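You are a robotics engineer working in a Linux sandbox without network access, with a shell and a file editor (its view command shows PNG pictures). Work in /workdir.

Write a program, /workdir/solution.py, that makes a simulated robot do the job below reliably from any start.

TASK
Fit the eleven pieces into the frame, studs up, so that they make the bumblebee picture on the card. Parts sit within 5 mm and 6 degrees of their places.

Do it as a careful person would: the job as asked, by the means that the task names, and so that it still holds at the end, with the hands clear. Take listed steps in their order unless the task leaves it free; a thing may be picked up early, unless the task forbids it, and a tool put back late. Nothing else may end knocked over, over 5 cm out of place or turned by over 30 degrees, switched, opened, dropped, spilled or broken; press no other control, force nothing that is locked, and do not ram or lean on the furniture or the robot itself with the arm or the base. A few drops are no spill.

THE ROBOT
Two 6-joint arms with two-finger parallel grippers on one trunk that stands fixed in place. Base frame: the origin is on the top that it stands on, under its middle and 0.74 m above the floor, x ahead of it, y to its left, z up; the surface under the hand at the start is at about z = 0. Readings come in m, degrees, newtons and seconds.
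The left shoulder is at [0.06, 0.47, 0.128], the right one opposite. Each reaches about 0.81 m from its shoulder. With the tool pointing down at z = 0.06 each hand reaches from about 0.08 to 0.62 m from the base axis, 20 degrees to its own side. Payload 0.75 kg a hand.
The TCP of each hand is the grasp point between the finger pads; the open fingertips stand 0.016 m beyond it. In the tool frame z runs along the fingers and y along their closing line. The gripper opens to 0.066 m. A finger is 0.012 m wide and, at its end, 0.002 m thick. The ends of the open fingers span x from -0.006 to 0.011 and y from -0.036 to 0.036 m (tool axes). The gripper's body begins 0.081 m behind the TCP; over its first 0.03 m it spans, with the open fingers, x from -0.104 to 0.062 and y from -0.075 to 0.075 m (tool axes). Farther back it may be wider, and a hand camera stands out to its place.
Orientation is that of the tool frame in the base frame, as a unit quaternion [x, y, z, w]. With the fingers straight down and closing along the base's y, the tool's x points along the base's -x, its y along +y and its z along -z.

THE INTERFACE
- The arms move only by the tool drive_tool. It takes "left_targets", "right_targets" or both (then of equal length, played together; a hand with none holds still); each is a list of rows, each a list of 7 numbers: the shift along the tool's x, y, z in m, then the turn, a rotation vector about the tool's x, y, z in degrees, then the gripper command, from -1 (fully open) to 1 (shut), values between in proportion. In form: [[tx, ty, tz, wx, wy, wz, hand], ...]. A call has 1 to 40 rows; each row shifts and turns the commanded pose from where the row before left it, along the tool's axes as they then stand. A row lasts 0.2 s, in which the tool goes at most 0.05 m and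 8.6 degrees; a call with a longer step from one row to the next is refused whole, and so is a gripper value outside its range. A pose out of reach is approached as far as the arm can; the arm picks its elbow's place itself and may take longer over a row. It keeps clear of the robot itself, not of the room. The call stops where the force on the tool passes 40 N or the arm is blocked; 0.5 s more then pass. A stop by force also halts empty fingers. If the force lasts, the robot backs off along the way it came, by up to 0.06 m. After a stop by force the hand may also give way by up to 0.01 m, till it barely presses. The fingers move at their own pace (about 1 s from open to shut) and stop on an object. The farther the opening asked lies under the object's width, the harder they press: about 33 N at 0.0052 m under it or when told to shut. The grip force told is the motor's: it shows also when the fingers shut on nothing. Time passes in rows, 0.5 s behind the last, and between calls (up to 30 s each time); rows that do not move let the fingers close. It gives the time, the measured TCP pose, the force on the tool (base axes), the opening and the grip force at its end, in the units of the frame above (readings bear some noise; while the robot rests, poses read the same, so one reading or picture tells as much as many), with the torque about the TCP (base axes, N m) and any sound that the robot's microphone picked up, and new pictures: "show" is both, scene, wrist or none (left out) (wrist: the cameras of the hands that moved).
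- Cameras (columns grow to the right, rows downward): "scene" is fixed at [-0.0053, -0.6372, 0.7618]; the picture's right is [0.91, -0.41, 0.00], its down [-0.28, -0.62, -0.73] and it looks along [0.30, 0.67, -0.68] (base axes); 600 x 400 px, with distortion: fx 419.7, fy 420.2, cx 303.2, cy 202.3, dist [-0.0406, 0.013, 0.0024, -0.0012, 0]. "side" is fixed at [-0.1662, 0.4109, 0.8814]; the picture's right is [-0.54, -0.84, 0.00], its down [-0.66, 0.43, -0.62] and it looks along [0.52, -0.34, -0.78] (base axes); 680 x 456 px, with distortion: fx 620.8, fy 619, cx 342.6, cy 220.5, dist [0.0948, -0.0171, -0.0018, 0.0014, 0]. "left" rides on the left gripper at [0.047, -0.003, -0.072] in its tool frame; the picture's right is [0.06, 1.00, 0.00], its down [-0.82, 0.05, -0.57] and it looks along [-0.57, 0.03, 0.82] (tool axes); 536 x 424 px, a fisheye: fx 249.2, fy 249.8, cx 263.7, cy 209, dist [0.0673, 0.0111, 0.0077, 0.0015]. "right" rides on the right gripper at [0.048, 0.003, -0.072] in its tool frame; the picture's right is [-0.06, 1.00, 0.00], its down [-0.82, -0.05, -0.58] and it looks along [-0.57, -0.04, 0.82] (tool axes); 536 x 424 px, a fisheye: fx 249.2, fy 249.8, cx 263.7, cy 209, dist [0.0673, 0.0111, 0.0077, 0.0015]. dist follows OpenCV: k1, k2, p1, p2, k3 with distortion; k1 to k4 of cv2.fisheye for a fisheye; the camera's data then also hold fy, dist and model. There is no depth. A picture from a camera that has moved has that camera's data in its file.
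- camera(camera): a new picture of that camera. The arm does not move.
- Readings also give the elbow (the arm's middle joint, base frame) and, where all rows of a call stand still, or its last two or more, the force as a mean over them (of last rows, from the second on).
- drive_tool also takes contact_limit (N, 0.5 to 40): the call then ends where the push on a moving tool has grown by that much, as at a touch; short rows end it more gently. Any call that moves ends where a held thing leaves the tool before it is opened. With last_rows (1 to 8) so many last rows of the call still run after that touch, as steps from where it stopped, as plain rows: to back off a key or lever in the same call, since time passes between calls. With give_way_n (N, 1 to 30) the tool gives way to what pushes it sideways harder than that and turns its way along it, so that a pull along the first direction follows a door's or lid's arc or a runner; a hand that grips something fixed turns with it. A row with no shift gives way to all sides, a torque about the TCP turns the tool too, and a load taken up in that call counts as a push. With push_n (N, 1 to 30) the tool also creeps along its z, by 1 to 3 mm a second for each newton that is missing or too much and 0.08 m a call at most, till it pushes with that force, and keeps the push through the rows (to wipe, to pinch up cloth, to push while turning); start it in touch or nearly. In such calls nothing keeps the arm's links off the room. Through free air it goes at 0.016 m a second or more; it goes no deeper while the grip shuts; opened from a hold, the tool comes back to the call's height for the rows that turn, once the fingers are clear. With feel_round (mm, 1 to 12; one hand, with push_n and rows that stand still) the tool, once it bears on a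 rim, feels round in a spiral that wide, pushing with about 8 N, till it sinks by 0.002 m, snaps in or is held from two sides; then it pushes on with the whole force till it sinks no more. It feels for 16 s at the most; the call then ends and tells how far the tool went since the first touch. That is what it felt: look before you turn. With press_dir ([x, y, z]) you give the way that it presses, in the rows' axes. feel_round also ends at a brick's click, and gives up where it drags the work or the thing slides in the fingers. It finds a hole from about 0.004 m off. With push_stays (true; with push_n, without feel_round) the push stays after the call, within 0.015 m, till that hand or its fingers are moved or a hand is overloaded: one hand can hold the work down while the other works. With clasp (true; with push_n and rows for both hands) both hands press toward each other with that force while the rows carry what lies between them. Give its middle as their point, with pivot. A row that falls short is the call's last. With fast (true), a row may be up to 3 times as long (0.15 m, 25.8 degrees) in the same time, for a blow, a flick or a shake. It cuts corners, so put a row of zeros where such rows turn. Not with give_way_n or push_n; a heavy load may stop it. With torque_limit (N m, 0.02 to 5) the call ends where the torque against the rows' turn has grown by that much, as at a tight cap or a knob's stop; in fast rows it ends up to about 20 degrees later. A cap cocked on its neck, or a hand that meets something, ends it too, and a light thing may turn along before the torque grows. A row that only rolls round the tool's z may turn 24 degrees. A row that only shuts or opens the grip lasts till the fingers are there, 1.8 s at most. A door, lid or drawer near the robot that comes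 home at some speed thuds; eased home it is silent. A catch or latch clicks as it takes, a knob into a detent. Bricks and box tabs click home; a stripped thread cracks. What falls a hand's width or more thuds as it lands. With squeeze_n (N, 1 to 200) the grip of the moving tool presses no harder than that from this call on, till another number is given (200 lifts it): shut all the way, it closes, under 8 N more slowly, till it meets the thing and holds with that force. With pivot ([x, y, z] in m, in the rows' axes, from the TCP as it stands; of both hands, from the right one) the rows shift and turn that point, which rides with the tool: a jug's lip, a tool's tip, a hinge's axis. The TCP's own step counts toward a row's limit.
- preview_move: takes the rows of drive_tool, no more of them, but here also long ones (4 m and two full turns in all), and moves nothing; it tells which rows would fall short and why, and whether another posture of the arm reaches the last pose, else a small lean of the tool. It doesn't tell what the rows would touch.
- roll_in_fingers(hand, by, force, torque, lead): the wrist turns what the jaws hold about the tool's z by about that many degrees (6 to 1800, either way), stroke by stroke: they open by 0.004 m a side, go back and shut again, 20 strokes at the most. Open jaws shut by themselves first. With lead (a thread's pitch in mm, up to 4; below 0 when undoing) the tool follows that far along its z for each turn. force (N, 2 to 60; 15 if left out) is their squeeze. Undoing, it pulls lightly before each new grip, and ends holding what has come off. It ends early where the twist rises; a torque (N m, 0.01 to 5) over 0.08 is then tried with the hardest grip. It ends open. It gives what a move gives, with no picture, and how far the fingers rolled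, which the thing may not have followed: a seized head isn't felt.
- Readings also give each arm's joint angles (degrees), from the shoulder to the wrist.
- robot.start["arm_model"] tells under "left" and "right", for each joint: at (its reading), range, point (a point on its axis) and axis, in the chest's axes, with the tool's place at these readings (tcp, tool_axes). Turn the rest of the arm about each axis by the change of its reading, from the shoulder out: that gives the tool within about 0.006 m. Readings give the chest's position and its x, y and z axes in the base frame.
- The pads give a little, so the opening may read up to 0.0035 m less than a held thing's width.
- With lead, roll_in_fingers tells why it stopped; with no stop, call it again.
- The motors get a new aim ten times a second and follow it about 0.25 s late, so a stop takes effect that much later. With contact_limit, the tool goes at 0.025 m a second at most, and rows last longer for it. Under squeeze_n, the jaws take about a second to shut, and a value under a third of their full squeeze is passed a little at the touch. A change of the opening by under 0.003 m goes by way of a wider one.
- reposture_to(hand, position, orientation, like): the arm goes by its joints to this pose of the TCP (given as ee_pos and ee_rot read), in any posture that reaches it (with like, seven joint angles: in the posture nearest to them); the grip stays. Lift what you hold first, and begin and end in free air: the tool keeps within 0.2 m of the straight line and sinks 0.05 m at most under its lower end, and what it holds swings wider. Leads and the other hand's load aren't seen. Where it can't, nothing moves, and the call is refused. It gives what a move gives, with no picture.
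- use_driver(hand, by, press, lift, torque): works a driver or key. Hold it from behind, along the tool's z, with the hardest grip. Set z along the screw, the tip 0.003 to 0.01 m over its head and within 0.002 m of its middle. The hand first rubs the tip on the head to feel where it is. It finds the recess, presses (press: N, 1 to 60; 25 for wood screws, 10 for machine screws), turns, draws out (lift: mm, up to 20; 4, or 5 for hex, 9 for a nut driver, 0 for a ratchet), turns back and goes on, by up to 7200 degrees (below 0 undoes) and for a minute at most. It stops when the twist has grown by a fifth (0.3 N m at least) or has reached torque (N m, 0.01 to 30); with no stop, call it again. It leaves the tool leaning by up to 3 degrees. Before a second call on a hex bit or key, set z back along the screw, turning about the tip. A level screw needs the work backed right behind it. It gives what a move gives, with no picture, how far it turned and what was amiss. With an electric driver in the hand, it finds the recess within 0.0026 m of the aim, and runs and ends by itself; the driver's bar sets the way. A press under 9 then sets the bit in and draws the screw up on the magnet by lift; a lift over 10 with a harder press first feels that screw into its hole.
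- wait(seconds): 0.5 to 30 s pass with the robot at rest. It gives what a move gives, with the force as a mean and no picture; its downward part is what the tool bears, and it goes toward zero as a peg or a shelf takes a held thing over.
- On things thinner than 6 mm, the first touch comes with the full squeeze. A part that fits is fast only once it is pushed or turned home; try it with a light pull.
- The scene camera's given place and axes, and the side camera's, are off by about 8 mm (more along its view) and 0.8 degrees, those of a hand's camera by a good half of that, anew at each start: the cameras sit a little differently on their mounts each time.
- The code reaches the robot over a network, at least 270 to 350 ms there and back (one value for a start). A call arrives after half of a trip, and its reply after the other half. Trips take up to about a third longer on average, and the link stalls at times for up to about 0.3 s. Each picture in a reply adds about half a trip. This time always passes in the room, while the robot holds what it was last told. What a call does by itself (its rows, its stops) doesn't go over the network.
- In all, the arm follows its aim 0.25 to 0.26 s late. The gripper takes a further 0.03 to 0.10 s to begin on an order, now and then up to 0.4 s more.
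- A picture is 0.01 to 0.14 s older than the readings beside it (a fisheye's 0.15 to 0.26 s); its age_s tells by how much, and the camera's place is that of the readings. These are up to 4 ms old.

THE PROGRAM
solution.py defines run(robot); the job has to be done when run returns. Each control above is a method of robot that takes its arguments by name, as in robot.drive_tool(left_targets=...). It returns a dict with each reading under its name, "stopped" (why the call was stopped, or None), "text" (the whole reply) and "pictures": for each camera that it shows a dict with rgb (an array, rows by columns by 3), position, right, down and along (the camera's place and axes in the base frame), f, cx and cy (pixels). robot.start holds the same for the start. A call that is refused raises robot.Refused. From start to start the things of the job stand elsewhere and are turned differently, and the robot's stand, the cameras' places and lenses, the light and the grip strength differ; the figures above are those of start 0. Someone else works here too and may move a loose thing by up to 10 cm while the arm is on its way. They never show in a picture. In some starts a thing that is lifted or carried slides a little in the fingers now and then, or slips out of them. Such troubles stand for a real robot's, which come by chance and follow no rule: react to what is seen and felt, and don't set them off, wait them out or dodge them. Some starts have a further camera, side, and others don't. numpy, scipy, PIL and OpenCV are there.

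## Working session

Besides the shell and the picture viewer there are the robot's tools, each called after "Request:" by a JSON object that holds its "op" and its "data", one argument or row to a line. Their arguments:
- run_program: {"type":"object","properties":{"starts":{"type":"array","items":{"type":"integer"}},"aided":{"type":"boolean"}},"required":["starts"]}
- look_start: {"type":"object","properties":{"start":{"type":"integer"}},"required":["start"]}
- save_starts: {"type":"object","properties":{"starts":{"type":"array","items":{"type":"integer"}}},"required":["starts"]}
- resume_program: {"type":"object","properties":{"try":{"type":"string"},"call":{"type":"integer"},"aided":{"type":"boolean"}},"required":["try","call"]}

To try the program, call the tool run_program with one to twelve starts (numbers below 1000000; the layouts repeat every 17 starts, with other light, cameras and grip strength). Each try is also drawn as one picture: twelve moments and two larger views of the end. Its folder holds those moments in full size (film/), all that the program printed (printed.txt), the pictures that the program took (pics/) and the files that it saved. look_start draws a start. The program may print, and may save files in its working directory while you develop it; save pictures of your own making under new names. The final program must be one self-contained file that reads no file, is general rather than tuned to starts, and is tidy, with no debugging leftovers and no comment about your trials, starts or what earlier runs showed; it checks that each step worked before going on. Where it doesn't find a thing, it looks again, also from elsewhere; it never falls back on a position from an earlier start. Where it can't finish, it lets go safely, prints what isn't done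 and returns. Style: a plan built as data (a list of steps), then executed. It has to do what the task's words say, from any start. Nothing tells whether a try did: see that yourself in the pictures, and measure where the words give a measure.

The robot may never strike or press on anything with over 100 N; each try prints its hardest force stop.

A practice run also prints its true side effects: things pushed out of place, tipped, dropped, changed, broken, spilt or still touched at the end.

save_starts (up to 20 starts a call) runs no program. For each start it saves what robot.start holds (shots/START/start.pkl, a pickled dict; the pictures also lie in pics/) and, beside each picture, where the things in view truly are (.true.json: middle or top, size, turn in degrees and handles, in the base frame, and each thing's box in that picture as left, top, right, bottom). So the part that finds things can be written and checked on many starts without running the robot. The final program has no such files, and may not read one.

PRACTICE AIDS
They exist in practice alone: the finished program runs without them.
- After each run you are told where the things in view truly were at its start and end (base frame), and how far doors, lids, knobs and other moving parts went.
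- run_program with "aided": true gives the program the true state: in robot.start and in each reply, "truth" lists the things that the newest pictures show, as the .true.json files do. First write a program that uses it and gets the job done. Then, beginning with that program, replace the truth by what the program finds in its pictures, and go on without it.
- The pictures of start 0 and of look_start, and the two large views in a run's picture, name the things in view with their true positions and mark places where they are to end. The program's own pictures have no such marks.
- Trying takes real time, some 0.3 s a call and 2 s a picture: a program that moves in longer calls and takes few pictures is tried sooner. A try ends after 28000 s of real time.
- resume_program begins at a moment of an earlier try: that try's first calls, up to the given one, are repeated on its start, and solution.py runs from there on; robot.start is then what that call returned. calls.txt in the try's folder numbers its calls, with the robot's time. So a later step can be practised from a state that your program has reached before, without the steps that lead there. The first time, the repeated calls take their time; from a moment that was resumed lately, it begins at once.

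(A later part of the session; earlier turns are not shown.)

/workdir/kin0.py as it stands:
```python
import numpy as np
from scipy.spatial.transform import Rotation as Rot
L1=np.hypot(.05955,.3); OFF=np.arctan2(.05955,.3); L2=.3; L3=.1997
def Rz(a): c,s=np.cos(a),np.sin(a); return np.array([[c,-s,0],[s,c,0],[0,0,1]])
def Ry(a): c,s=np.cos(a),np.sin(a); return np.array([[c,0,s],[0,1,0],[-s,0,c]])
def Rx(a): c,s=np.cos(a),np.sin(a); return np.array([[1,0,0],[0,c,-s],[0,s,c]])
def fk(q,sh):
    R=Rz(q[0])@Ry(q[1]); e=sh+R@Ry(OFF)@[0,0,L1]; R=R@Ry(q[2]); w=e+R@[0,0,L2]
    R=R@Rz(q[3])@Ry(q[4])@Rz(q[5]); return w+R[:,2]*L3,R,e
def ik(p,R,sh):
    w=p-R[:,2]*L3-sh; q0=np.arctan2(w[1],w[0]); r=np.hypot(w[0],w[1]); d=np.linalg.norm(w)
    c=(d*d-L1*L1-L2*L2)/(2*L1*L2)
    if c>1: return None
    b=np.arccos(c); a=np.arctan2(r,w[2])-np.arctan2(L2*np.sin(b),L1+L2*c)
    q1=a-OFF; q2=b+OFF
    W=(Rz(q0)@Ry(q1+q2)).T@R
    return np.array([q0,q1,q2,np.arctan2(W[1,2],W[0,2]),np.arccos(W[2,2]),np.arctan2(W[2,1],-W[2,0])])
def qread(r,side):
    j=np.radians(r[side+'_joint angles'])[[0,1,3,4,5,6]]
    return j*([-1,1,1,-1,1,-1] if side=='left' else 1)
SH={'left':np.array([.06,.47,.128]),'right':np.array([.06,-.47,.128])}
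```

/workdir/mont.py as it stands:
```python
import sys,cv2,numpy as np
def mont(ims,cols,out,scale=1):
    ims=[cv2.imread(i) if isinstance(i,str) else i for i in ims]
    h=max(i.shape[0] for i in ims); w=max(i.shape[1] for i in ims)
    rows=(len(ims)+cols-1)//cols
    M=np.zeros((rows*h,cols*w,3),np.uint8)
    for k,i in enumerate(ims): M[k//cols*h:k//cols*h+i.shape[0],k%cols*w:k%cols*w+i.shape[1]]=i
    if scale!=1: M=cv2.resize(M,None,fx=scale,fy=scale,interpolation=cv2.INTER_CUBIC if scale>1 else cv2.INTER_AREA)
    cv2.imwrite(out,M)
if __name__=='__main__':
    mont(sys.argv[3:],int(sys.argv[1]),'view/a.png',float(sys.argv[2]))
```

```bash
cd /workdir; python3 - <<'E'
import pickle,numpy as np,cv2
from kin0 import *
from mont import mont
np.set_printoptions(precision=2,suppress=True,linewidth=200)
log=pickle.load(open('runs/004_start0/log.pkl','rb'))
mont([e['pic']['rgb'][...,::-1] for e in log if e['tag']=='frame'][:12],3,'view/a.png')
errs=[]
for e in log:
    s=e['side'];o=e['out']; q=qread(o,s); p,R,el=fk(q,SH[s])
    errs.append(np.r_[(p-o[s+'_ee_pos'])*1e3,(el-o[s+'_elbow'])*1e3,(Rot.from_matrix(R)*Rot.from_quat(o[s+'_ee_rot']).inv()).as_rotvec(degrees=True)])
    if e['tag'] in('frame','ramp0','ramp2','still'):
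        qc=ik(e['cp'],e['cr'],SH[s])
        print(e['tag'],e['cp']*1e3,(np.array(o[s+'_ee_pos'])-e['cp'])*1e3,np.degrees((q-qc+np.pi)%(2*np.pi)-np.pi),o[s+'_contact_force'])
print(np.mean(errs,0),np.std(errs,0))
print([ (e['g'],e['out'][e['side']+'_grip_width']) for e in log if e['tag']=='finger'])
E
```

```text
frame [360.  30. 120.] [-0.4  3.1 -7.7] [ 0.11  0.31  0.97  0.   -0.19  0.21] [-2.2, 4.0, -1.3]
frame [340.  40.  60.] [ -1.5   4.3 -19.9] [0.13 2.14 0.22 0.   0.24 0.23] [3.5, -3.9, -1.4]
frame [300.  80.  60.] [ -1.    3.1 -15.5] [ 0.09  1.98 -0.12  0.    0.33  0.19] [2.7, -3.4, -1.7]
frame [300.  80.  55.] [ -0.7   2.6 -10.7] [ 0.09  1.41 -0.13  0.    0.32 -0.01] [1.1, -1.6, -0.1]
frame [300.   0.  60.] [-1.4  3.7 -6.9] [0.05 0.4  0.7  0.   0.09 0.05] [-1.6, 4.3, -0.3]
frame [280.   0.  60.] [  3.7   4.3 -15.4] [ 0.42  1.68 -0.05  0.3   0.06 -0.18] [0.5, -0.5, -1.1]
frame [300.  80.  60.] [ -2.4   2.5 -15.2] [-0.11  1.78  0.18  0.   -0.07  0.29] [1.2, -3.4, -1.0]
frame [360.  80.  60.] [-3.6  3.1 -7.3] [-0.07  0.04  1.3   0.   -0.64  0.33] [-2.3, 2.2, -0.1]
frame [420.  80.  60.] [-2.7  1.9 -7.8] [-0.01  0.5   0.68 -0.2   0.03  0.49] [-1.1, 1.6, 0.8]
frame [420.  80.  60.] [ -2.3   2.6 -16.4] [ 0.11  1.89 -0.29 -0.76  0.69  0.57] [1.7, -2.4, 1.2]
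frame [420.   0.  60.] [-2.9  1.5 -8.8] [ 0.01  0.41  0.67 -0.58 -0.24  0.49] [-2.2, 3.8, -0.8]
frame [420.   0.  60.] [-2.5  2.2 -9.6] [-0.13  0.4   0.84  0.39 -0.35 -0.28] [-2.4, 2.9, 0.3]
frame [360.  60.  60.] [ -1.3   4.6 -17.3] [ 0.11  1.52  0.72  0.2  -0.34  0.11] [0.1, -0.3, -0.9]
ramp0 [330.  70.  65.] [ -0.6   3.6 -17.4] [0.08 1.99 0.14 0.1  0.08 0.28] [1.7, -3.4, -0.8]
ramp0 [331.  70.  65.] [ -1.9   4.  -17.5] [-0.02  1.78  0.52  0.1  -0.1   0.18] [2.1, -2.2, -0.1]
ramp0 [332.  70.  65.] [ -2.9   3.9 -17.3] [-0.12  1.67  0.6   0.1  -0.17  0.08] [0.4, -1.3, -1.3]
ramp0 [333.  70.  65.] [ -3.6   3.9 -17. ] [-0.11  1.56  0.78  0.1  -0.25 -0.01] [-0.1, -0.8, -1.5]
ramp0 [334.  70.  65.] [ -3.    3.2 -15.3] [-0.11  1.45  0.67  0.1  -0.22 -0.11] [-0.3, 0.4, -0.8]
ramp0 [335.  70.  65.] [ -3.2   2.5 -13.9] [-0.21  1.25  0.65  0.1  -0.3  -0.21] [-1.7, 0.1, -0.5]
ramp0 [336.  70.  65.] [ -2.9   2.7 -13.2] [-0.11  1.14  0.64  0.1  -0.28 -0.11] [-0.9, 1.7, -1.5]
ramp0 [337.  70.  65.] [ -3.1   3.  -12.9] [-0.2   1.03  0.83  0.1  -0.36 -0.1 ] [-0.7, 0.8, -0.5]
ramp0 [338.  70.  65.] [ -3.6   3.2 -12.7] [-0.2   0.92  0.92  0.1  -0.43 -0.2 ] [0.3, 0.2, -0.9]
ramp0 [337.  70.  65.] [ -2.6   3.  -12.2] [-0.1   1.03  0.73  0.1  -0.26 -0.1 ] [-0.1, -0.3, -0.9]
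ramp0 [336.  70.  65.] [ -1.5   3.  -12.1] [-0.01  1.14  0.54  0.1  -0.18 -0.01] [0.1, -0.2, -1.6]
ramp0 [335.  70.  65.] [ -0.5   3.  -12. ] [ 0.09  1.25  0.35  0.1  -0.1   0.09] [0.1, -1.4, -0.2]
ramp0 [334.  70.  65.] [  0.4   3.  -12. ] [ 0.19  1.35  0.17  0.1  -0.02  0.19] [1.2, -1.6, 0.2]
ramp0 [333.  70.  65.] [  0.2   2.5 -11.9] [ 0.19  1.36 -0.02  0.1   0.05  0.19] [1.5, -1.8, 0.0]
ramp0 [332.  70.  65.] [  0.6   3.7 -13.3] [0.28 1.47 0.2  0.1  0.03 0.18] [2.1, -2.3, -1.1]
ramp0 [331.  70.  65.] [  0.2   3.9 -14.3] [0.18 1.58 0.22 0.1  0.   0.18] [1.4, -2.8, -0.3]
ramp0 [330.  70.  65.] [  0.7   3.6 -14.3] [0.28 1.69 0.04 0.1  0.08 0.18] [2.3, -2.3, -0.6]
ramp0 [329.  70.  65.] [ -0.2   3.5 -15.1] [0.18 1.69 0.15 0.1  0.05 0.18] [2.2, -2.5, -0.4]
ramp0 [328.  70.  65.] [  0.3   3.3 -15.1] [ 0.18  1.8  -0.03  0.1   0.13  0.18] [1.2, -3.1, -0.2]
ramp0 [327.  70.  65.] [ -0.6   3.6 -16.4] [0.08 1.9  0.2  0.1  0.1  0.18] [2.1, -3.5, -0.5]
ramp0 [326.  70.  65.] [ -0.3   3.4 -16.6] [0.18 1.91 0.12 0.1  0.07 0.18] [1.9, -2.8, -0.7]
ramp0 [325.  70.  65.] [ -0.2   3.3 -16.9] [0.18 2.01 0.04 0.1  0.05 0.18] [1.5, -2.9, -0.8]
ramp0 [324.  70.  65.] [ -0.1   3.1 -17. ] [ 0.18  2.02 -0.04  0.1   0.02  0.18] [1.8, -3.1, -0.3]
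ramp0 [323.  70.  65.] [ -0.3   3.4 -16.7] [0.18 2.02 0.09 0.1  0.09 0.18] [2.6, -3.2, -0.3]
ramp0 [322.  70.  65.] [ -0.3   3.2 -17.1] [0.18 2.03 0.01 0.1  0.06 0.18] [3.1, -3.4, -0.1]
ramp2 [330.  70.  65.] [ -2.9   1.3 -15. ] [-0.22  1.69  0.14  0.    0.08 -0.22] [2.4, -2.9, -0.8]
ramp2 [330.  70.  66.] [ -2.9   1.5 -16. ] [-0.22  1.75  0.23  0.   -0.08 -0.22] [2.1, -2.5, -1.0]
ramp2 [330.  70.  67.] [ -2.9   1.6 -16.8] [-0.22  1.81  0.32  0.   -0.24 -0.22] [1.1, -0.9, -0.6]
ramp2 [330.  70.  68.] [ -2.9   1.6 -17.6] [-0.22  1.78  0.41  0.   -0.39 -0.22] [1.2, -1.9, -1.0]
ramp2 [330.  70.  69.] [ -3.4   2.2 -18.4] [-0.22  1.84  0.51  0.   -0.45 -0.22] [0.9, -0.1, -1.8]
ramp2 [330.  70.  70.] [ -3.4   2.9 -18.9] [-0.12  1.9   0.6   0.   -0.31 -0.12] [0.4, -0.6, -0.9]
ramp2 [330.  70.  71.] [ -3.4   2.9 -19.5] [-0.12  1.86  0.7   0.   -0.37 -0.12] [0.4, -1.0, -1.3]
ramp2 [330.  70.  72.] [ -3.9   3.3 -19.9] [-0.12  1.93  0.8   0.   -0.32 -0.12] [0.8, -0.9, -1.6]
ramp2 [330.  70.  73.] [ -3.7   3.4 -19.7] [-0.12  1.99  0.69  0.   -0.28 -0.12] [0.0, -1.2, -1.4]
ramp2 [330.  70.  72.] [ -3.4   3.4 -18.3] [-0.12  1.83  0.6   0.   -0.12 -0.12] [0.4, -1.1, -1.0]
ramp2 [330.  70.  71.] [ -3.3   3.3 -16.9] [-0.12  1.76  0.4   0.    0.03 -0.12] [-0.4, -0.8, -1.2]
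ramp2 [330.  70.  70.] [ -3.    3.  -15.5] [-0.12  1.7   0.3   0.    0.19 -0.12] [0.9, -1.6, -0.8]
ramp2 [330.  70.  69.] [ -2.8   2.8 -14.3] [-0.12  1.54  0.21  0.    0.25 -0.12] [0.2, -2.9, -0.4]
ramp2 [330.  70.  68.] [ -2.6   2.3 -13.1] [-0.12  1.48  0.21  0.    0.21 -0.12] [1.8, -2.7, -1.1]
ramp2 [330.  70.  67.] [ -2.2   1.5 -12.3] [-0.12  1.41  0.12  0.    0.16 -0.12] [1.9, -1.0, 0.5]
ramp2 [330.  70.  66.] [ -2.2   2.2 -11.7] [-0.12  1.35  0.23  0.    0.22 -0.12] [1.6, -2.1, -0.4]
ramp2 [330.  70.  65.] [ -2.    1.9 -11. ] [-0.12  1.19  0.14  0.    0.08 -0.12] [1.4, -2.8, 0.8]
ramp2 [330.  70.  64.] [ -2.3   2.1 -11.1] [-0.12  1.12  0.34  0.   -0.07 -0.12] [1.9, -2.1, 0.8]
ramp2 [330.  70.  63.] [ -2.3   2.  -10.2] [-0.12  1.06  0.25  0.    0.09 -0.12] [2.4, -0.8, 0.4]
ramp2 [330.  70.  62.] [-1.9  1.6 -9.2] [-0.12  0.99  0.16  0.    0.05 -0.12] [0.5, -1.0, -0.5]
ramp2 [330.  70.  61.] [-1.8  1.3 -8.7] [-0.12  0.92  0.17  0.    0.   -0.12] [0.3, -1.4, 1.1]
ramp2 [330.  70.  60.] [-1.8  1.4 -7.8] [-0.12  0.86  0.09  0.    0.16 -0.12] [-0.4, -1.1, 0.9]
ramp2 [330.  70.  59.] [-1.6  1.1 -7. ] [-0.12  0.79  0.1   0.    0.21 -0.12] [0.6, -1.4, 1.0]
ramp2 [330.  70.  58.] [-1.7  1.6 -7.1] [-0.12  0.72  0.21  0.    0.07 -0.12] [0.6, -1.6, 0.0]
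ramp2 [330.  70.  57.] [-1.6  1.4 -6.2] [-0.12  0.65  0.12  0.    0.12 -0.12] [0.8, -1.4, 1.0]
still [328.36  65.09  75.86] [ -3.36   3.81 -17.96] [-0.09  1.55  1.01  0.13 -0.47  0.13] [0.6, -0.4, -1.2]
still [334.91  61.68  76.42] [ -3.21   3.82 -15.92] [-0.13  1.49  0.66  0.18 -0.02 -0.21] [0.0, 0.0, -0.9]
still [326.41  72.13  59.27] [ -0.91   3.67 -12.37] [ 0.19  1.43  0.04 -0.15  0.44  0.01] [0.5, -0.7, 0.5]
still [338.58  72.25  74.65] [ -2.58   3.75 -16.85] [-0.04  1.79  0.31  0.22  0.32  0.01] [1.2, -0.7, -0.3]
still [319.73  75.43  53.03] [-1.43 -0.63 -3.73] [-0.19  0.46  0.03 -0.13 -0.18  0.37] [0.5, 0.5, 0.5]
still [341.19  70.52  70.5 ] [ -2.99   3.48 -10.4 ] [-0.11  0.82  0.72  0.05  0.    0.18] [0.6, -0.4, 0.8]
[-0.06  0.02  0.03  0.06 -0.1   0.06 -0.    0.04 -0.03] [0.26 0.27 0.28 1.47 1.34 1.68 0.07 0.06 0.06]
[(-1, 0.0661), (-0.7, 0.0562), (-0.4, 0.0462), (0, 0.0329), (0.3, 0.0231), (0.6, 0.0129), (0.8, 0.0062), (1, 0.0), (-1, 0.0659), (-0.7, 0.056), (-0.4, 0.0461), (0, 0.033), (0.3, 0.0229), (0.6, 0.0129), (0.8, 0.006), (1, 0.0)]
```

View /workdir/view/a.png

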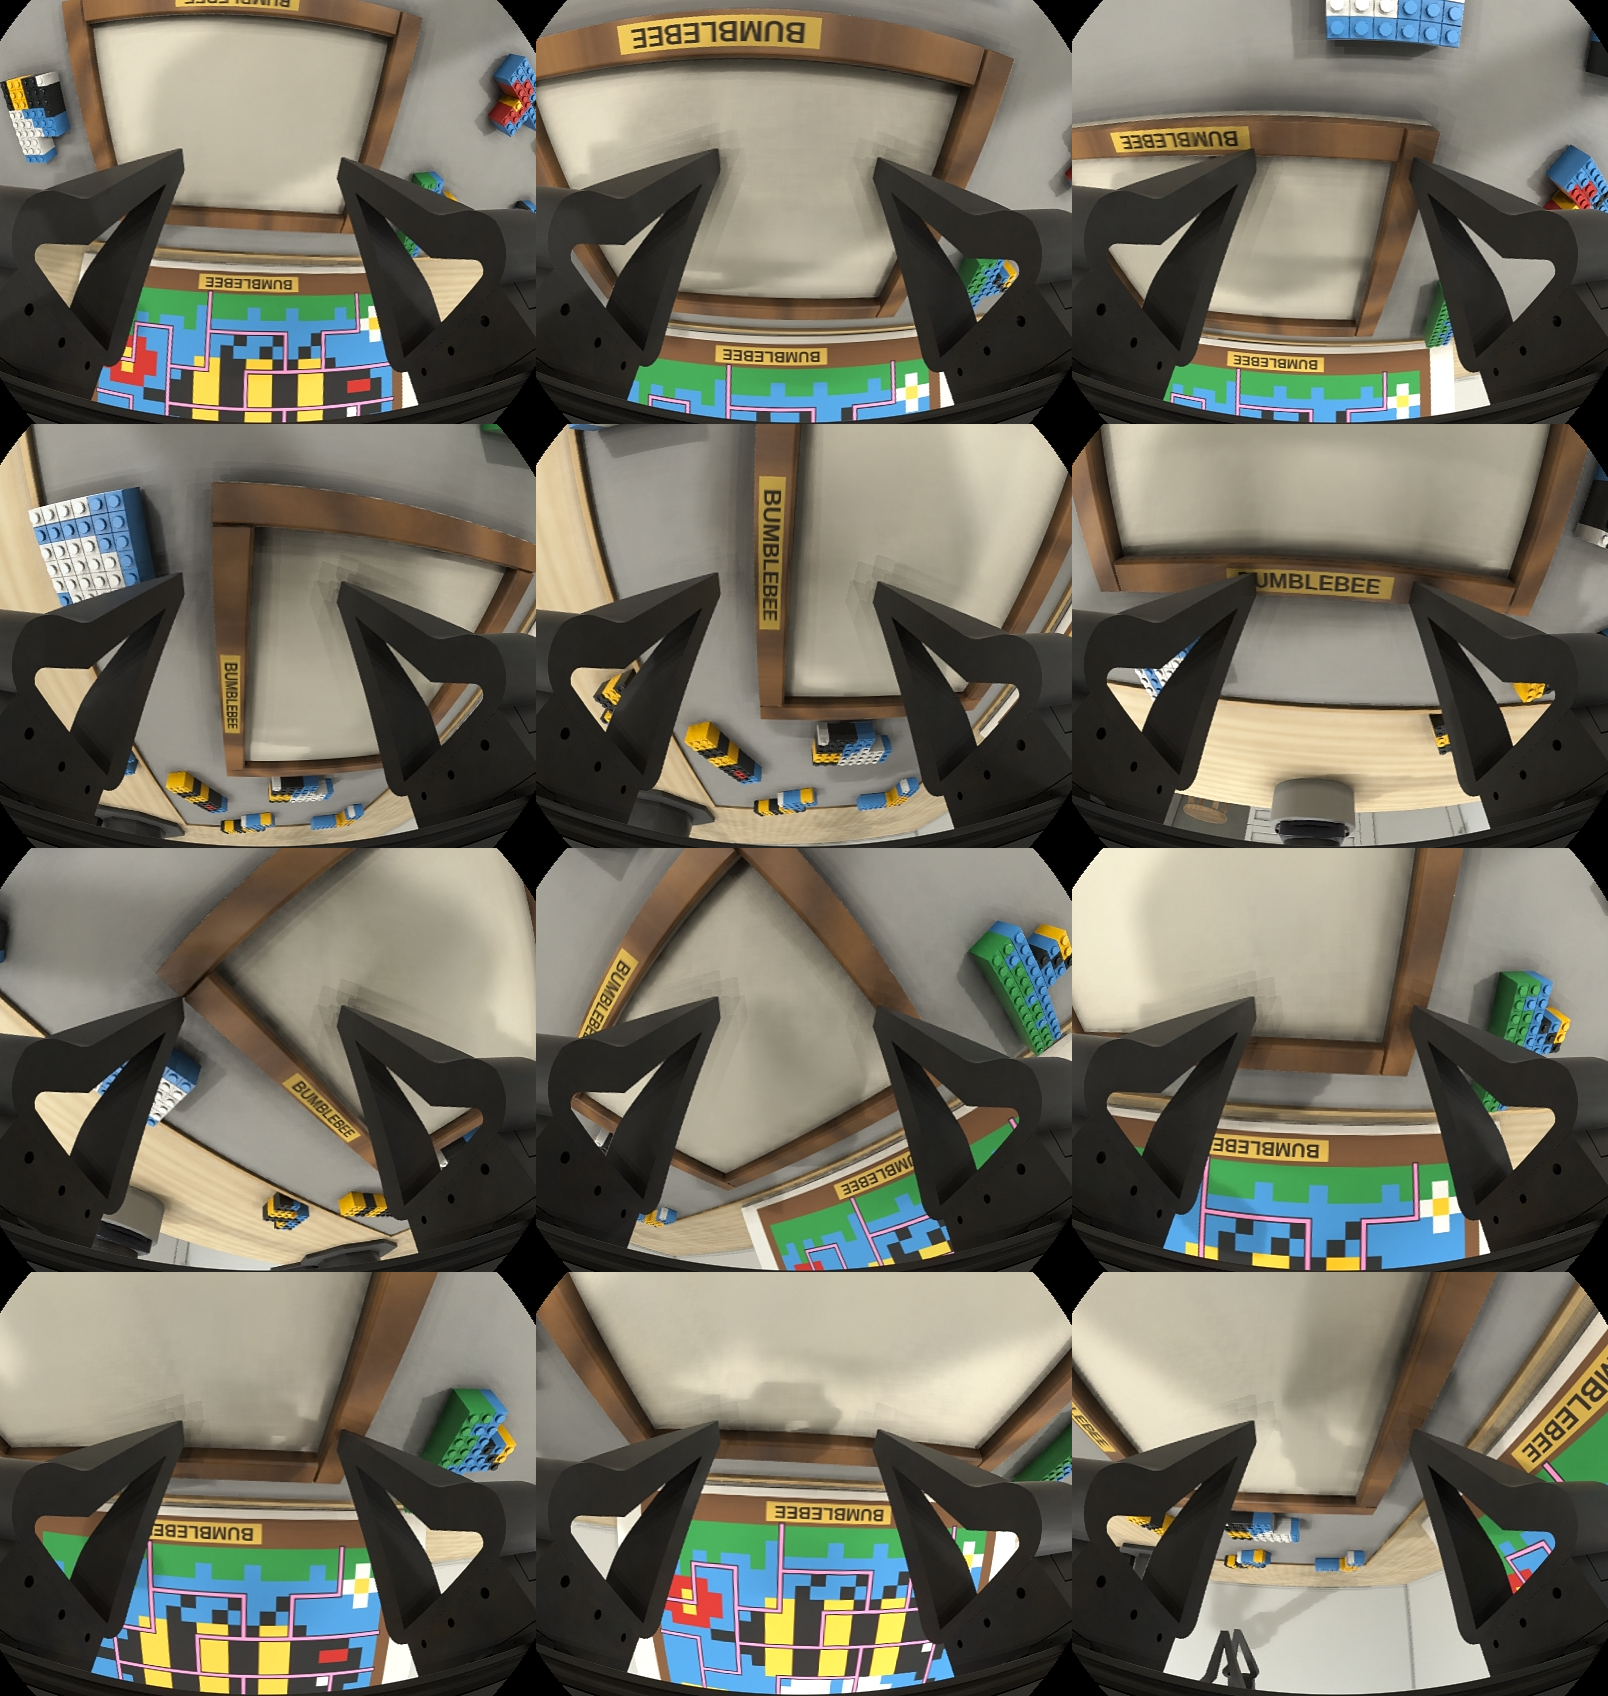

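```bash
cd /workdir; cat >> kin0.py <<'E'
def jac(q,sh):
    p,R,_=fk(q,sh); J=np.zeros((6,6))
    for i in range(6):
        d=np.zeros(6); d[i]=1e-6; p2,R2,_=fk(q+d,sh)
        J[:3,i]=(p2-p)/1e-6; J[3:,i]=Rot.from_matrix(R2@R.T).as_rotvec()/1e-6
    return J
def qfine(o,s):
    q=qread(o,s); p,R,_=fk(q,SH[s]); J=jac(q,SH[s])
    r=np.r_[o[s+'_ee_pos']-p,(Rot.from_quat(o[s+'_ee_rot'])*Rot.from_matrix(R).inv()).as_rotvec()]
    w=np.r_[[1/.0001]*3,[1/np.radians(.05)]*3]
    A=np.vstack([J*w[:,None],np.eye(6)/np.radians(.04)])
    return q+np.linalg.lstsq(A,np.r_[r*w,np.zeros(6)],rcond=None)[0]
E
python3 - <<'E'
import pickle,numpy as np,cv2
from kin0 import *
try:
    import matplotlib; matplotlib.use('Agg'); import matplotlib.pyplot as plt
except Exception as e: print(e)
np.set_printoptions(precision=2,suppress=True,linewidth=200)
log=pickle.load(open('runs/004_start0/log.pkl','rb'))
L=[e for e in log if e['tag'][:2] in('ra','st')]
Q=np.degrees([qfine(e['out'],'left') for e in L]); C=np.degrees([ik(e['cp'],e['cr'],SH['left']) for e in L])
C+=np.round((Q-C)/360)*360
for i in list(range(1,50))+list(range(76,100)): print(L[i]['tag'],C[i]-C[i-1],Q[i]-Q[i-1],Q[i]-C[i])
E
```

```text
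No module named 'matplotlib'
ramp0 [ 0.1   0.11 -0.18 -0.    0.07  0.1 ] [-0.   -0.1   0.19 -0.   -0.1  -0.  ] [ 0.03  1.8   0.49  0.12 -0.1   0.15]
ramp0 [ 0.1   0.11 -0.18 -0.    0.08  0.1 ] [ 0.   -0.   -0.04 -0.02  0.01  0.  ] [-0.06  1.69  0.63  0.1  -0.16  0.06]
ramp0 [ 0.1   0.11 -0.18 -0.    0.08  0.1 ] [ 0.03 -0.02 -0.02  0.02 -0.01  0.01] [-0.14  1.56  0.79  0.12 -0.25 -0.03]
ramp0 [ 0.1   0.11 -0.18 -0.    0.08  0.1 ] [ 0.11 -0.01 -0.33 -0.01  0.09  0.  ] [-0.12  1.44  0.65  0.11 -0.24 -0.13]
ramp0 [ 0.1   0.11 -0.19 -0.    0.08  0.1 ] [ 0.03 -0.07 -0.18 -0.   -0.    0.01] [-0.19  1.26  0.66  0.11 -0.31 -0.22]
ramp0 [ 0.1   0.11 -0.19 -0.    0.08  0.1 ] [ 0.15  0.01 -0.17 -0.01  0.08  0.18] [-0.14  1.17  0.67  0.1  -0.31 -0.13]
ramp0 [ 0.1   0.11 -0.19 -0.    0.08  0.1 ] [ 0.08 -0.02 -0.03  0.02  0.    0.09] [-0.15  1.04  0.83  0.12 -0.39 -0.14]
ramp0 [ 0.1   0.11 -0.19 -0.    0.08  0.1 ] [ 0.06  0.01 -0.06  0.    0.03  0.02] [-0.18  0.94  0.96  0.12 -0.43 -0.21]
ramp0 [-0.1  -0.11  0.19  0.   -0.08 -0.1 ] [-0.01 -0.02 -0.06 -0.    0.07 -0.  ] [-0.1   1.03  0.71  0.12 -0.28 -0.12]
ramp0 [-0.1  -0.11  0.19  0.   -0.08 -0.1 ] [ 0.01 -0.01 -0.   -0.02 -0.02  0.01] [ 0.02  1.12  0.52  0.1  -0.22 -0.01]
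ramp0 [-0.1  -0.11  0.19  0.   -0.08 -0.1 ] [-0.   -0.01 -0.    0.    0.01  0.  ] [ 0.11  1.22  0.34  0.1  -0.14  0.09]
ramp0 [-0.1  -0.11  0.19  0.   -0.08 -0.1 ] [-0.01 -0.    0.01 -0.    0.   -0.  ] [ 0.2   1.33  0.16  0.1  -0.06  0.18]
ramp0 [-0.1  -0.11  0.18  0.   -0.08 -0.1 ] [-0.14 -0.05  0.05 -0.02  0.01 -0.11] [0.16 1.39 0.02 0.08 0.02 0.17]
ramp0 [-0.1  -0.11  0.18  0.   -0.08 -0.1 ] [ 0.01 -0.02  0.34  0.04 -0.09 -0.11] [0.27 1.48 0.18 0.12 0.01 0.16]
ramp0 [-0.1  -0.11  0.18  0.   -0.08 -0.1 ] [-0.12 -0.02  0.23 -0.02 -0.09 -0.11] [ 0.24  1.57  0.22  0.09 -0.01  0.15]
ramp0 [-0.1  -0.11  0.18  0.   -0.07 -0.1 ] [-0.06 -0.    0.   -0.01  0.   -0.08] [0.28 1.67 0.05 0.09 0.07 0.16]
ramp0 [-0.1  -0.11  0.18  0.   -0.07 -0.1 ] [-0.19 -0.07  0.28 -0.01 -0.1  -0.09] [0.18 1.71 0.15 0.08 0.04 0.17]
ramp0 [-0.1  -0.11  0.18  0.   -0.07 -0.1 ] [-0.06 -0.01  0.01 -0.01  0.01 -0.13] [ 0.22  1.81 -0.02  0.07  0.12  0.14]
ramp0 [-0.1  -0.11  0.18  0.   -0.07 -0.1 ] [-0.19 -0.04  0.34  0.05 -0.12 -0.1 ] [0.13 1.88 0.15 0.12 0.07 0.14]
ramp0 [-0.1  -0.11  0.18  0.   -0.07 -0.1 ] [-0.07 -0.05  0.12 -0.01 -0.1  -0.09] [0.16 1.93 0.09 0.11 0.05 0.15]
ramp0 [-0.1  -0.1   0.18  0.   -0.07 -0.1 ] [-0.1  -0.03  0.12 -0.   -0.07 -0.1 ] [0.16 2.01 0.03 0.11 0.05 0.15]
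ramp0 [-0.1  -0.1   0.18  0.   -0.07 -0.1 ] [-0.1  -0.07  0.13 -0.   -0.08 -0.1 ] [ 0.16  2.04 -0.01  0.11  0.04  0.15]
ramp0 [-0.1  -0.1   0.18  0.   -0.07 -0.1 ] [-0.09 -0.16  0.23 -0.03 -0.02 -0.09] [0.17 1.98 0.05 0.08 0.09 0.16]
ramp0 [-0.1  -0.1   0.17  0.   -0.07 -0.1 ] [-0.11 -0.04  0.14 -0.01 -0.1  -0.1 ] [0.16 2.05 0.01 0.07 0.07 0.16]
ramp1 [ 0.79  0.84 -1.42 -0.    0.58  0.79] [ 0.48 -0.04 -0.6   0.    0.07  0.43] [-0.15  1.17  0.84  0.08 -0.44 -0.2 ]
ramp1 [ 0.07 -0.16  0.27 -0.   -0.11  0.07] [ 0.03 -0.05 -0.   -0.   -0.    0.07] [-0.19  1.28  0.57  0.07 -0.33 -0.2 ]
ramp1 [ 0.07 -0.16  0.27 -0.   -0.11  0.07] [ 0.08 -0.    0.01 -0.01  0.    0.09] [-0.18  1.43  0.3   0.06 -0.22 -0.17]
ramp1 [ 0.07 -0.16  0.27 -0.   -0.11  0.07] [ 0.01 -0.01  0.09  0.03  0.    0.  ] [-0.23  1.57  0.13  0.09 -0.11 -0.24]
ramp1 [ 0.07 -0.16  0.26 -0.   -0.11  0.07] [ 0.01 -0.01  0.14 -0.01  0.04  0.01] [-0.28  1.71 -0.    0.09  0.04 -0.3 ]
ramp1 [ 0.07 -0.16  0.26 -0.   -0.11  0.07] [ 0.12 -0.06  0.25 -0.   -0.05  0.11] [-0.23  1.81 -0.01  0.09  0.1  -0.26]
ramp1 [ 0.07 -0.16  0.26 -0.   -0.11  0.07] [ 0.09 -0.03  0.11  0.02  0.02  0.09] [-0.21  1.93 -0.17  0.11  0.23 -0.23]
ramp1 [ 0.07 -0.16  0.26 -0.   -0.11  0.07] [ 0.07 -0.07  0.49 -0.02 -0.23  0.09] [-0.21  2.01  0.07  0.08  0.1  -0.21]
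ramp1 [ 0.07 -0.15  0.26 -0.   -0.11  0.07] [ 0.09 -0.2   0.29 -0.   -0.1   0.1 ] [-0.18  1.96  0.1   0.08  0.11 -0.18]
ramp1 [-0.07  0.15 -0.26  0.    0.11 -0.07] [ 0.01 -0.03 -0.01 -0.02  0.02 -0.04] [-0.1   1.77  0.35  0.07  0.02 -0.15]
ramp1 [-0.07  0.16 -0.26  0.    0.11 -0.07] [-0.02 -0.02 -0.   -0.01 -0.02 -0.01] [-0.06  1.6   0.61  0.06 -0.1  -0.09]
ramp1 [-0.07  0.16 -0.26  0.    0.11 -0.07] [ 0.01 -0.03 -0.01 -0.02 -0.01  0.01] [ 0.02  1.42  0.86  0.04 -0.23 -0.01]
ramp1 [-0.07  0.16 -0.26  0.    0.11 -0.07] [ 0.03 -0.06 -0.33  0.03  0.08  0.01] [ 0.11  1.21  0.79  0.07 -0.26  0.06]
ramp1 [-0.07  0.16 -0.26  0.    0.11 -0.07] [-0.   -0.03 -0.02 -0.01 -0.01  0.04] [ 0.17  1.02  1.04  0.06 -0.38  0.17]
ramp1 [-0.07  0.16 -0.27  0.    0.11 -0.07] [-0.05  0.01 -0.52  0.04  0.21 -0.09] [ 0.19  0.87  0.78  0.1  -0.28  0.15]
ramp1 [-0.07  0.16 -0.27  0.    0.11 -0.07] [-0.09 -0.01 -0.09 -0.01 -0.01 -0.14] [ 0.16  0.71  0.96  0.1  -0.4   0.07]
ramp1 [-0.07  0.16 -0.27  0.    0.11 -0.07] [-0.04  0.01 -0.4  -0.03  0.08 -0.01] [ 0.19  0.56  0.83  0.07 -0.43  0.13]
ramp1 [-0.07  0.16 -0.27  0.    0.11 -0.07] [-0.01  0.01 -0.21 -0.    0.19 -0.  ] [ 0.25  0.42  0.89  0.07 -0.35  0.19]
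ramp1 [-0.07  0.16 -0.27  0.    0.11 -0.07] [-0.13 -0.   -0.3  -0.    0.12 -0.11] [ 0.18  0.25  0.87  0.06 -0.35  0.15]
ramp1 [-0.07  0.16 -0.27  0.    0.11 -0.07] [-0.11  0.29 -0.39  0.01  0.11 -0.06] [ 0.13  0.38  0.74  0.08 -0.35  0.15]
ramp1 [-0.07  0.16 -0.27  0.    0.11 -0.07] [ 0.01  0.06 -0.27 -0.02  0.17 -0.1 ] [ 0.21  0.29  0.75  0.06 -0.3   0.12]
ramp1 [-0.07  0.16 -0.27  0.    0.11 -0.07] [-0.11  0.05 -0.03  0.02  0.02 -0.  ] [ 0.16  0.18  0.99  0.08 -0.39  0.18]
ramp1 [-0.07  0.16 -0.28  0.    0.11 -0.07] [-0.    0.23 -0.48  0.02  0.21 -0.06] [ 0.23  0.25  0.79  0.09 -0.29  0.18]
ramp1 [-0.06  0.16 -0.28  0.    0.11 -0.06] [-0.08  0.2  -0.22 -0.01  0.06 -0.03] [ 0.21  0.28  0.84  0.08 -0.34  0.22]
ramp1 [-0.06  0.16 -0.28  0.    0.12 -0.06] [-0.15  0.29 -0.34  0.    0.12 -0.12] [ 0.13  0.41  0.77  0.09 -0.33  0.17]
still [0. 0. 0. 0. 0. 0.] [ 0.02 -0.12 -0.07 -0.    0.03 -0.04] [-0.13  1.54  1.    0.14 -0.49  0.12]
rand [-0.06  0.92  1.51  3.67  0.01 -3.64] [ 0.02 -0.02  0.85  3.32  0.23 -3.48] [-0.04  0.6   0.34 -0.22 -0.28  0.28]
rand [ 0.5  -1.39  0.56 -3.04  0.19  2.15] [ 0.39 -0.14  0.49 -2.55  0.06  1.75] [-0.15  1.86  0.27  0.27 -0.4  -0.12]
rand [-1.12  0.78 -2.1  -0.21 -0.77  0.42] [-0.84 -0.09 -1.47 -0.46 -0.2   0.63] [0.13 0.99 0.9  0.02 0.16 0.08]
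rand [ 0.63 -0.08  2.91  3.43  0.06  0.01] [ 0.45 -0.04  2.45  3.08 -0.17  0.01] [-0.05  1.03  0.45 -0.33 -0.06  0.07]
rand [ 0.15  0.01 -2.59 -1.04 -0.64 -1.36] [ 0.05  0.01 -2.32 -0.65 -0.23 -0.83] [-0.15  1.03  0.71  0.06  0.35  0.61]
rand [-0.41  1.    2.4  -1.45  0.18  0.05] [ 0.03  0.13  1.94 -1.58 -0.07 -0.22] [ 0.28  0.15  0.26 -0.06  0.09  0.34]
rand [ 0.22 -1.1  -1.63  2.13 -1.38  1.21] [-0.05  0.04 -1.09  1.94 -1.45  0.84] [ 0.01  1.3   0.8  -0.25  0.01 -0.03]
rand [-1.02  0.99  1.19 -2.6   2.6  -2.26] [-1.03 -0.06  0.97 -2.08  1.86 -2.08] [ 0.    0.25  0.58  0.27 -0.72  0.15]
rand [ 0.5  -1.36 -1.01  2.23 -2.58 -0.03] [ 0.49  0.06 -1.1   1.68 -1.38 -0.03] [-0.01  1.68  0.49 -0.28  0.48  0.15]
rand [ 0.14  0.1  -1.08 -0.86  0.27  2.48] [ 0.01 -0.04 -0.79 -0.4  -0.23  2.14] [-0.13  1.54  0.79  0.19 -0.02 -0.19]
still [0. 0. 0. 0. 0. 0.] [ 0.   -0.08 -0.12 -0.01  0.03 -0.04] [-0.13  1.47  0.67  0.18  0.   -0.23]
rand [-0.41  1.49  0.82 -1.9   1.32  1.02] [-0.12  0.14  0.63 -2.    0.65  1.32] [ 0.16  0.12  0.48  0.08 -0.67  0.07]
rand [ 0.48  0.02  0.4   1.28 -0.04  0.27] [0.33 0.35 0.16 1.23 0.53 0.29] [ 0.01  0.44  0.23  0.04 -0.1   0.09]
rand [ 1.02 -0.99  0.77  0.29 -0.36 -0.84] [ 1.03  0.05  0.41  0.1   0.01 -0.6 ] [ 0.03  1.48 -0.13 -0.15  0.27  0.32]
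rand [-1.07  0.55 -0.14  1.74 -1.66 -0.23] [-1.   -0.02  0.06  1.77 -1.32 -0.38] [ 0.09  0.91  0.07 -0.11  0.61  0.16]
rand [ 1.03  0.47 -2.09 -0.27  3.47  0.91] [ 0.91  0.   -1.35 -0.3   2.51  0.77] [-0.02  0.45  0.8  -0.14 -0.35  0.02]
rand [-1.56  0.01  2.63 -0.17 -2.   -2.9 ] [-1.57 -0.    1.98 -0.05 -1.63 -2.46] [-0.04  0.44  0.16 -0.03  0.02  0.46]
rand [ 1.31 -0.1  -1.87 -1.13 -0.15  2.79] [ 1.25  0.03 -1.16 -0.72 -0.07  1.88] [-0.09  0.57  0.88  0.39  0.1  -0.46]
rand [-1.52 -0.38  1.04 -2.04  1.11 -3.66] [-1.22 -0.03  0.32 -2.5   0.82 -2.9 ] [ 0.21  0.93  0.15 -0.08 -0.18  0.3 ]
rand [ 1.43 -0.44  0.94  0.15  0.49  0.2 ] [1.34 0.05 0.81 0.06 0.52 0.08] [ 0.12  1.42  0.02 -0.16 -0.15  0.18]
rand [-0.83 -0.16  0.11  1.98 -2.33  0.7 ] [-0.73 -0.07  0.13  1.99 -1.77  0.52] [ 0.21  1.51  0.04 -0.16  0.41  0.  ]
still [0. 0. 0. 0. 0. 0.] [-0.01 -0.06  0.    0.03 -0.02 -0.01] [ 0.21  1.45  0.05 -0.13  0.4  -0.  ]
rand [ 1.09 -0.41 -2.52 -1.1   1.31  1.25] [ 0.78  0.   -1.84 -0.75  0.8   1.01] [-0.11  1.87  0.73  0.22 -0.12 -0.24]
```

```bash
cd /workdir; python3 - <<'E'
import pickle,numpy as np,cv2
from mont import mont
log=pickle.load(open('runs/004_start0/log.pkl','rb'))
f=[e['pic']['rgb'][...,::-1] for e in log if e['tag']=='finger']
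a=cv2.imread('runs/003_start0/pics/044_left.png')[50:230,170:370]
b=[e['pic']['rgb'][...,::-1] for e in log if e['tag']=='piece'][0][50:230,170:370]
up=lambda i:cv2.resize(i,(536,482),interpolation=cv2.INTER_CUBIC)
g=lambda i:(255*(i/255.)**.6).astype('u1')
mont([up(a),up(b),up(g(f[12][110:290,170:370])),g(f[8]),g(f[12]),g(f[15])],3,'view/a.png')
E
```

```text
(no output)
```

View /workdir/view/a.png

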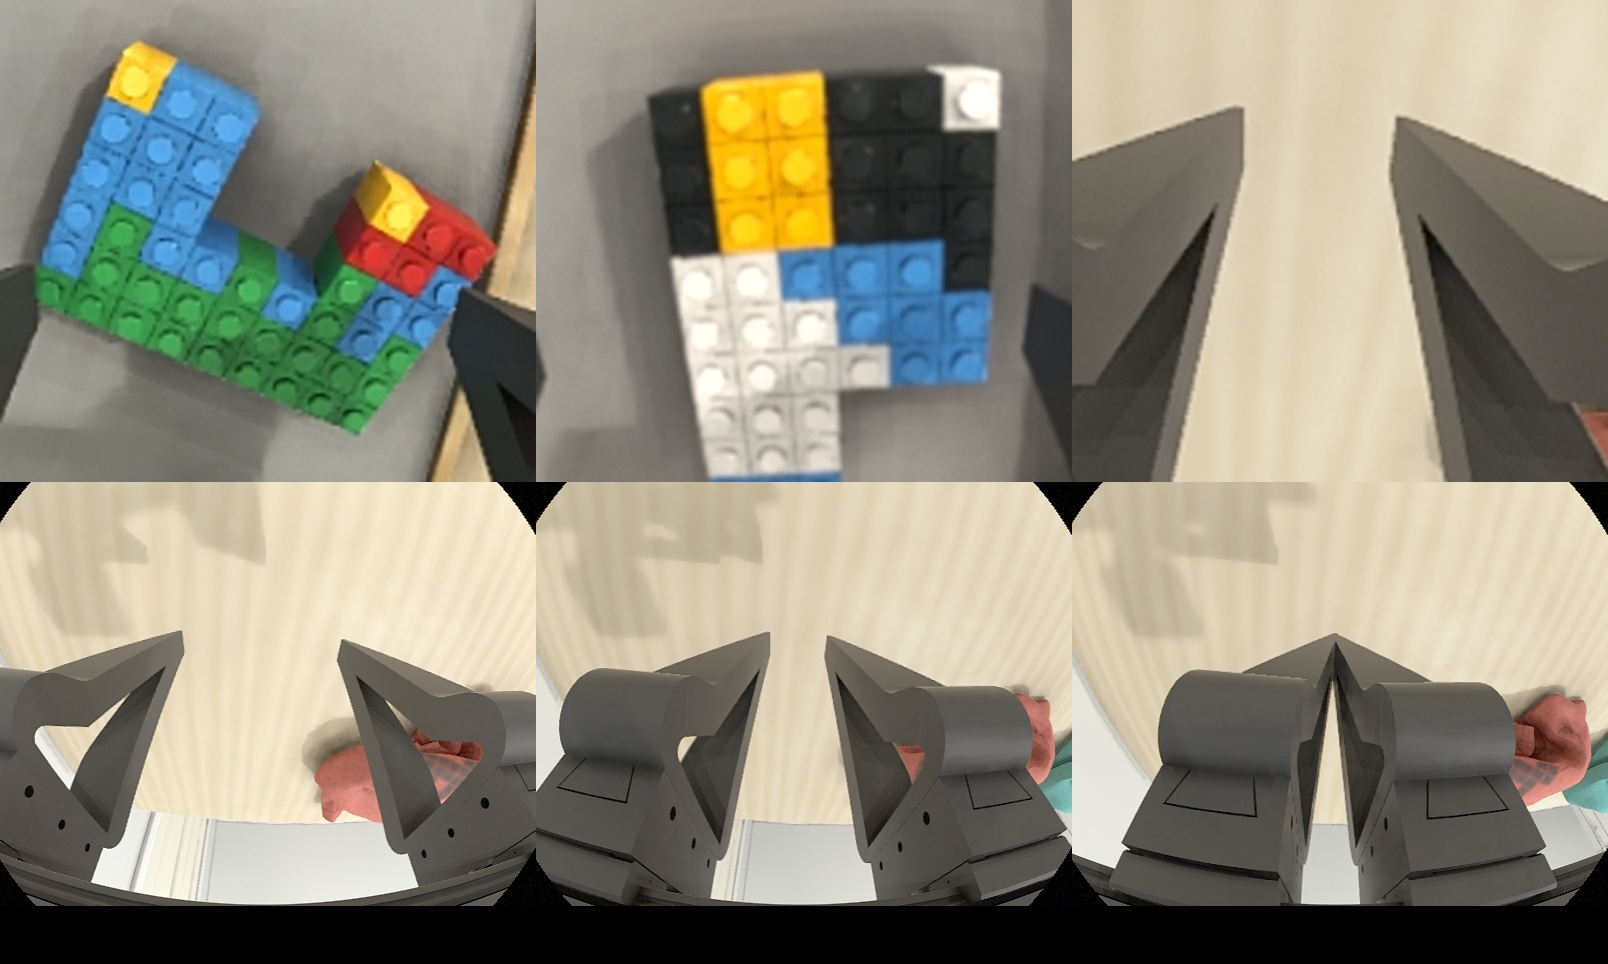

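```bash
cd /workdir
python3 - <<'E'
import cv2,numpy as np
from mont import mont
mont([cv2.imread(f'shots/{s}/pics/000_{c}.png')[:260] for s in range(1,16) for c in ('left','right')],5,'view/a.png',.66)
E
```

```text
(no output)
```

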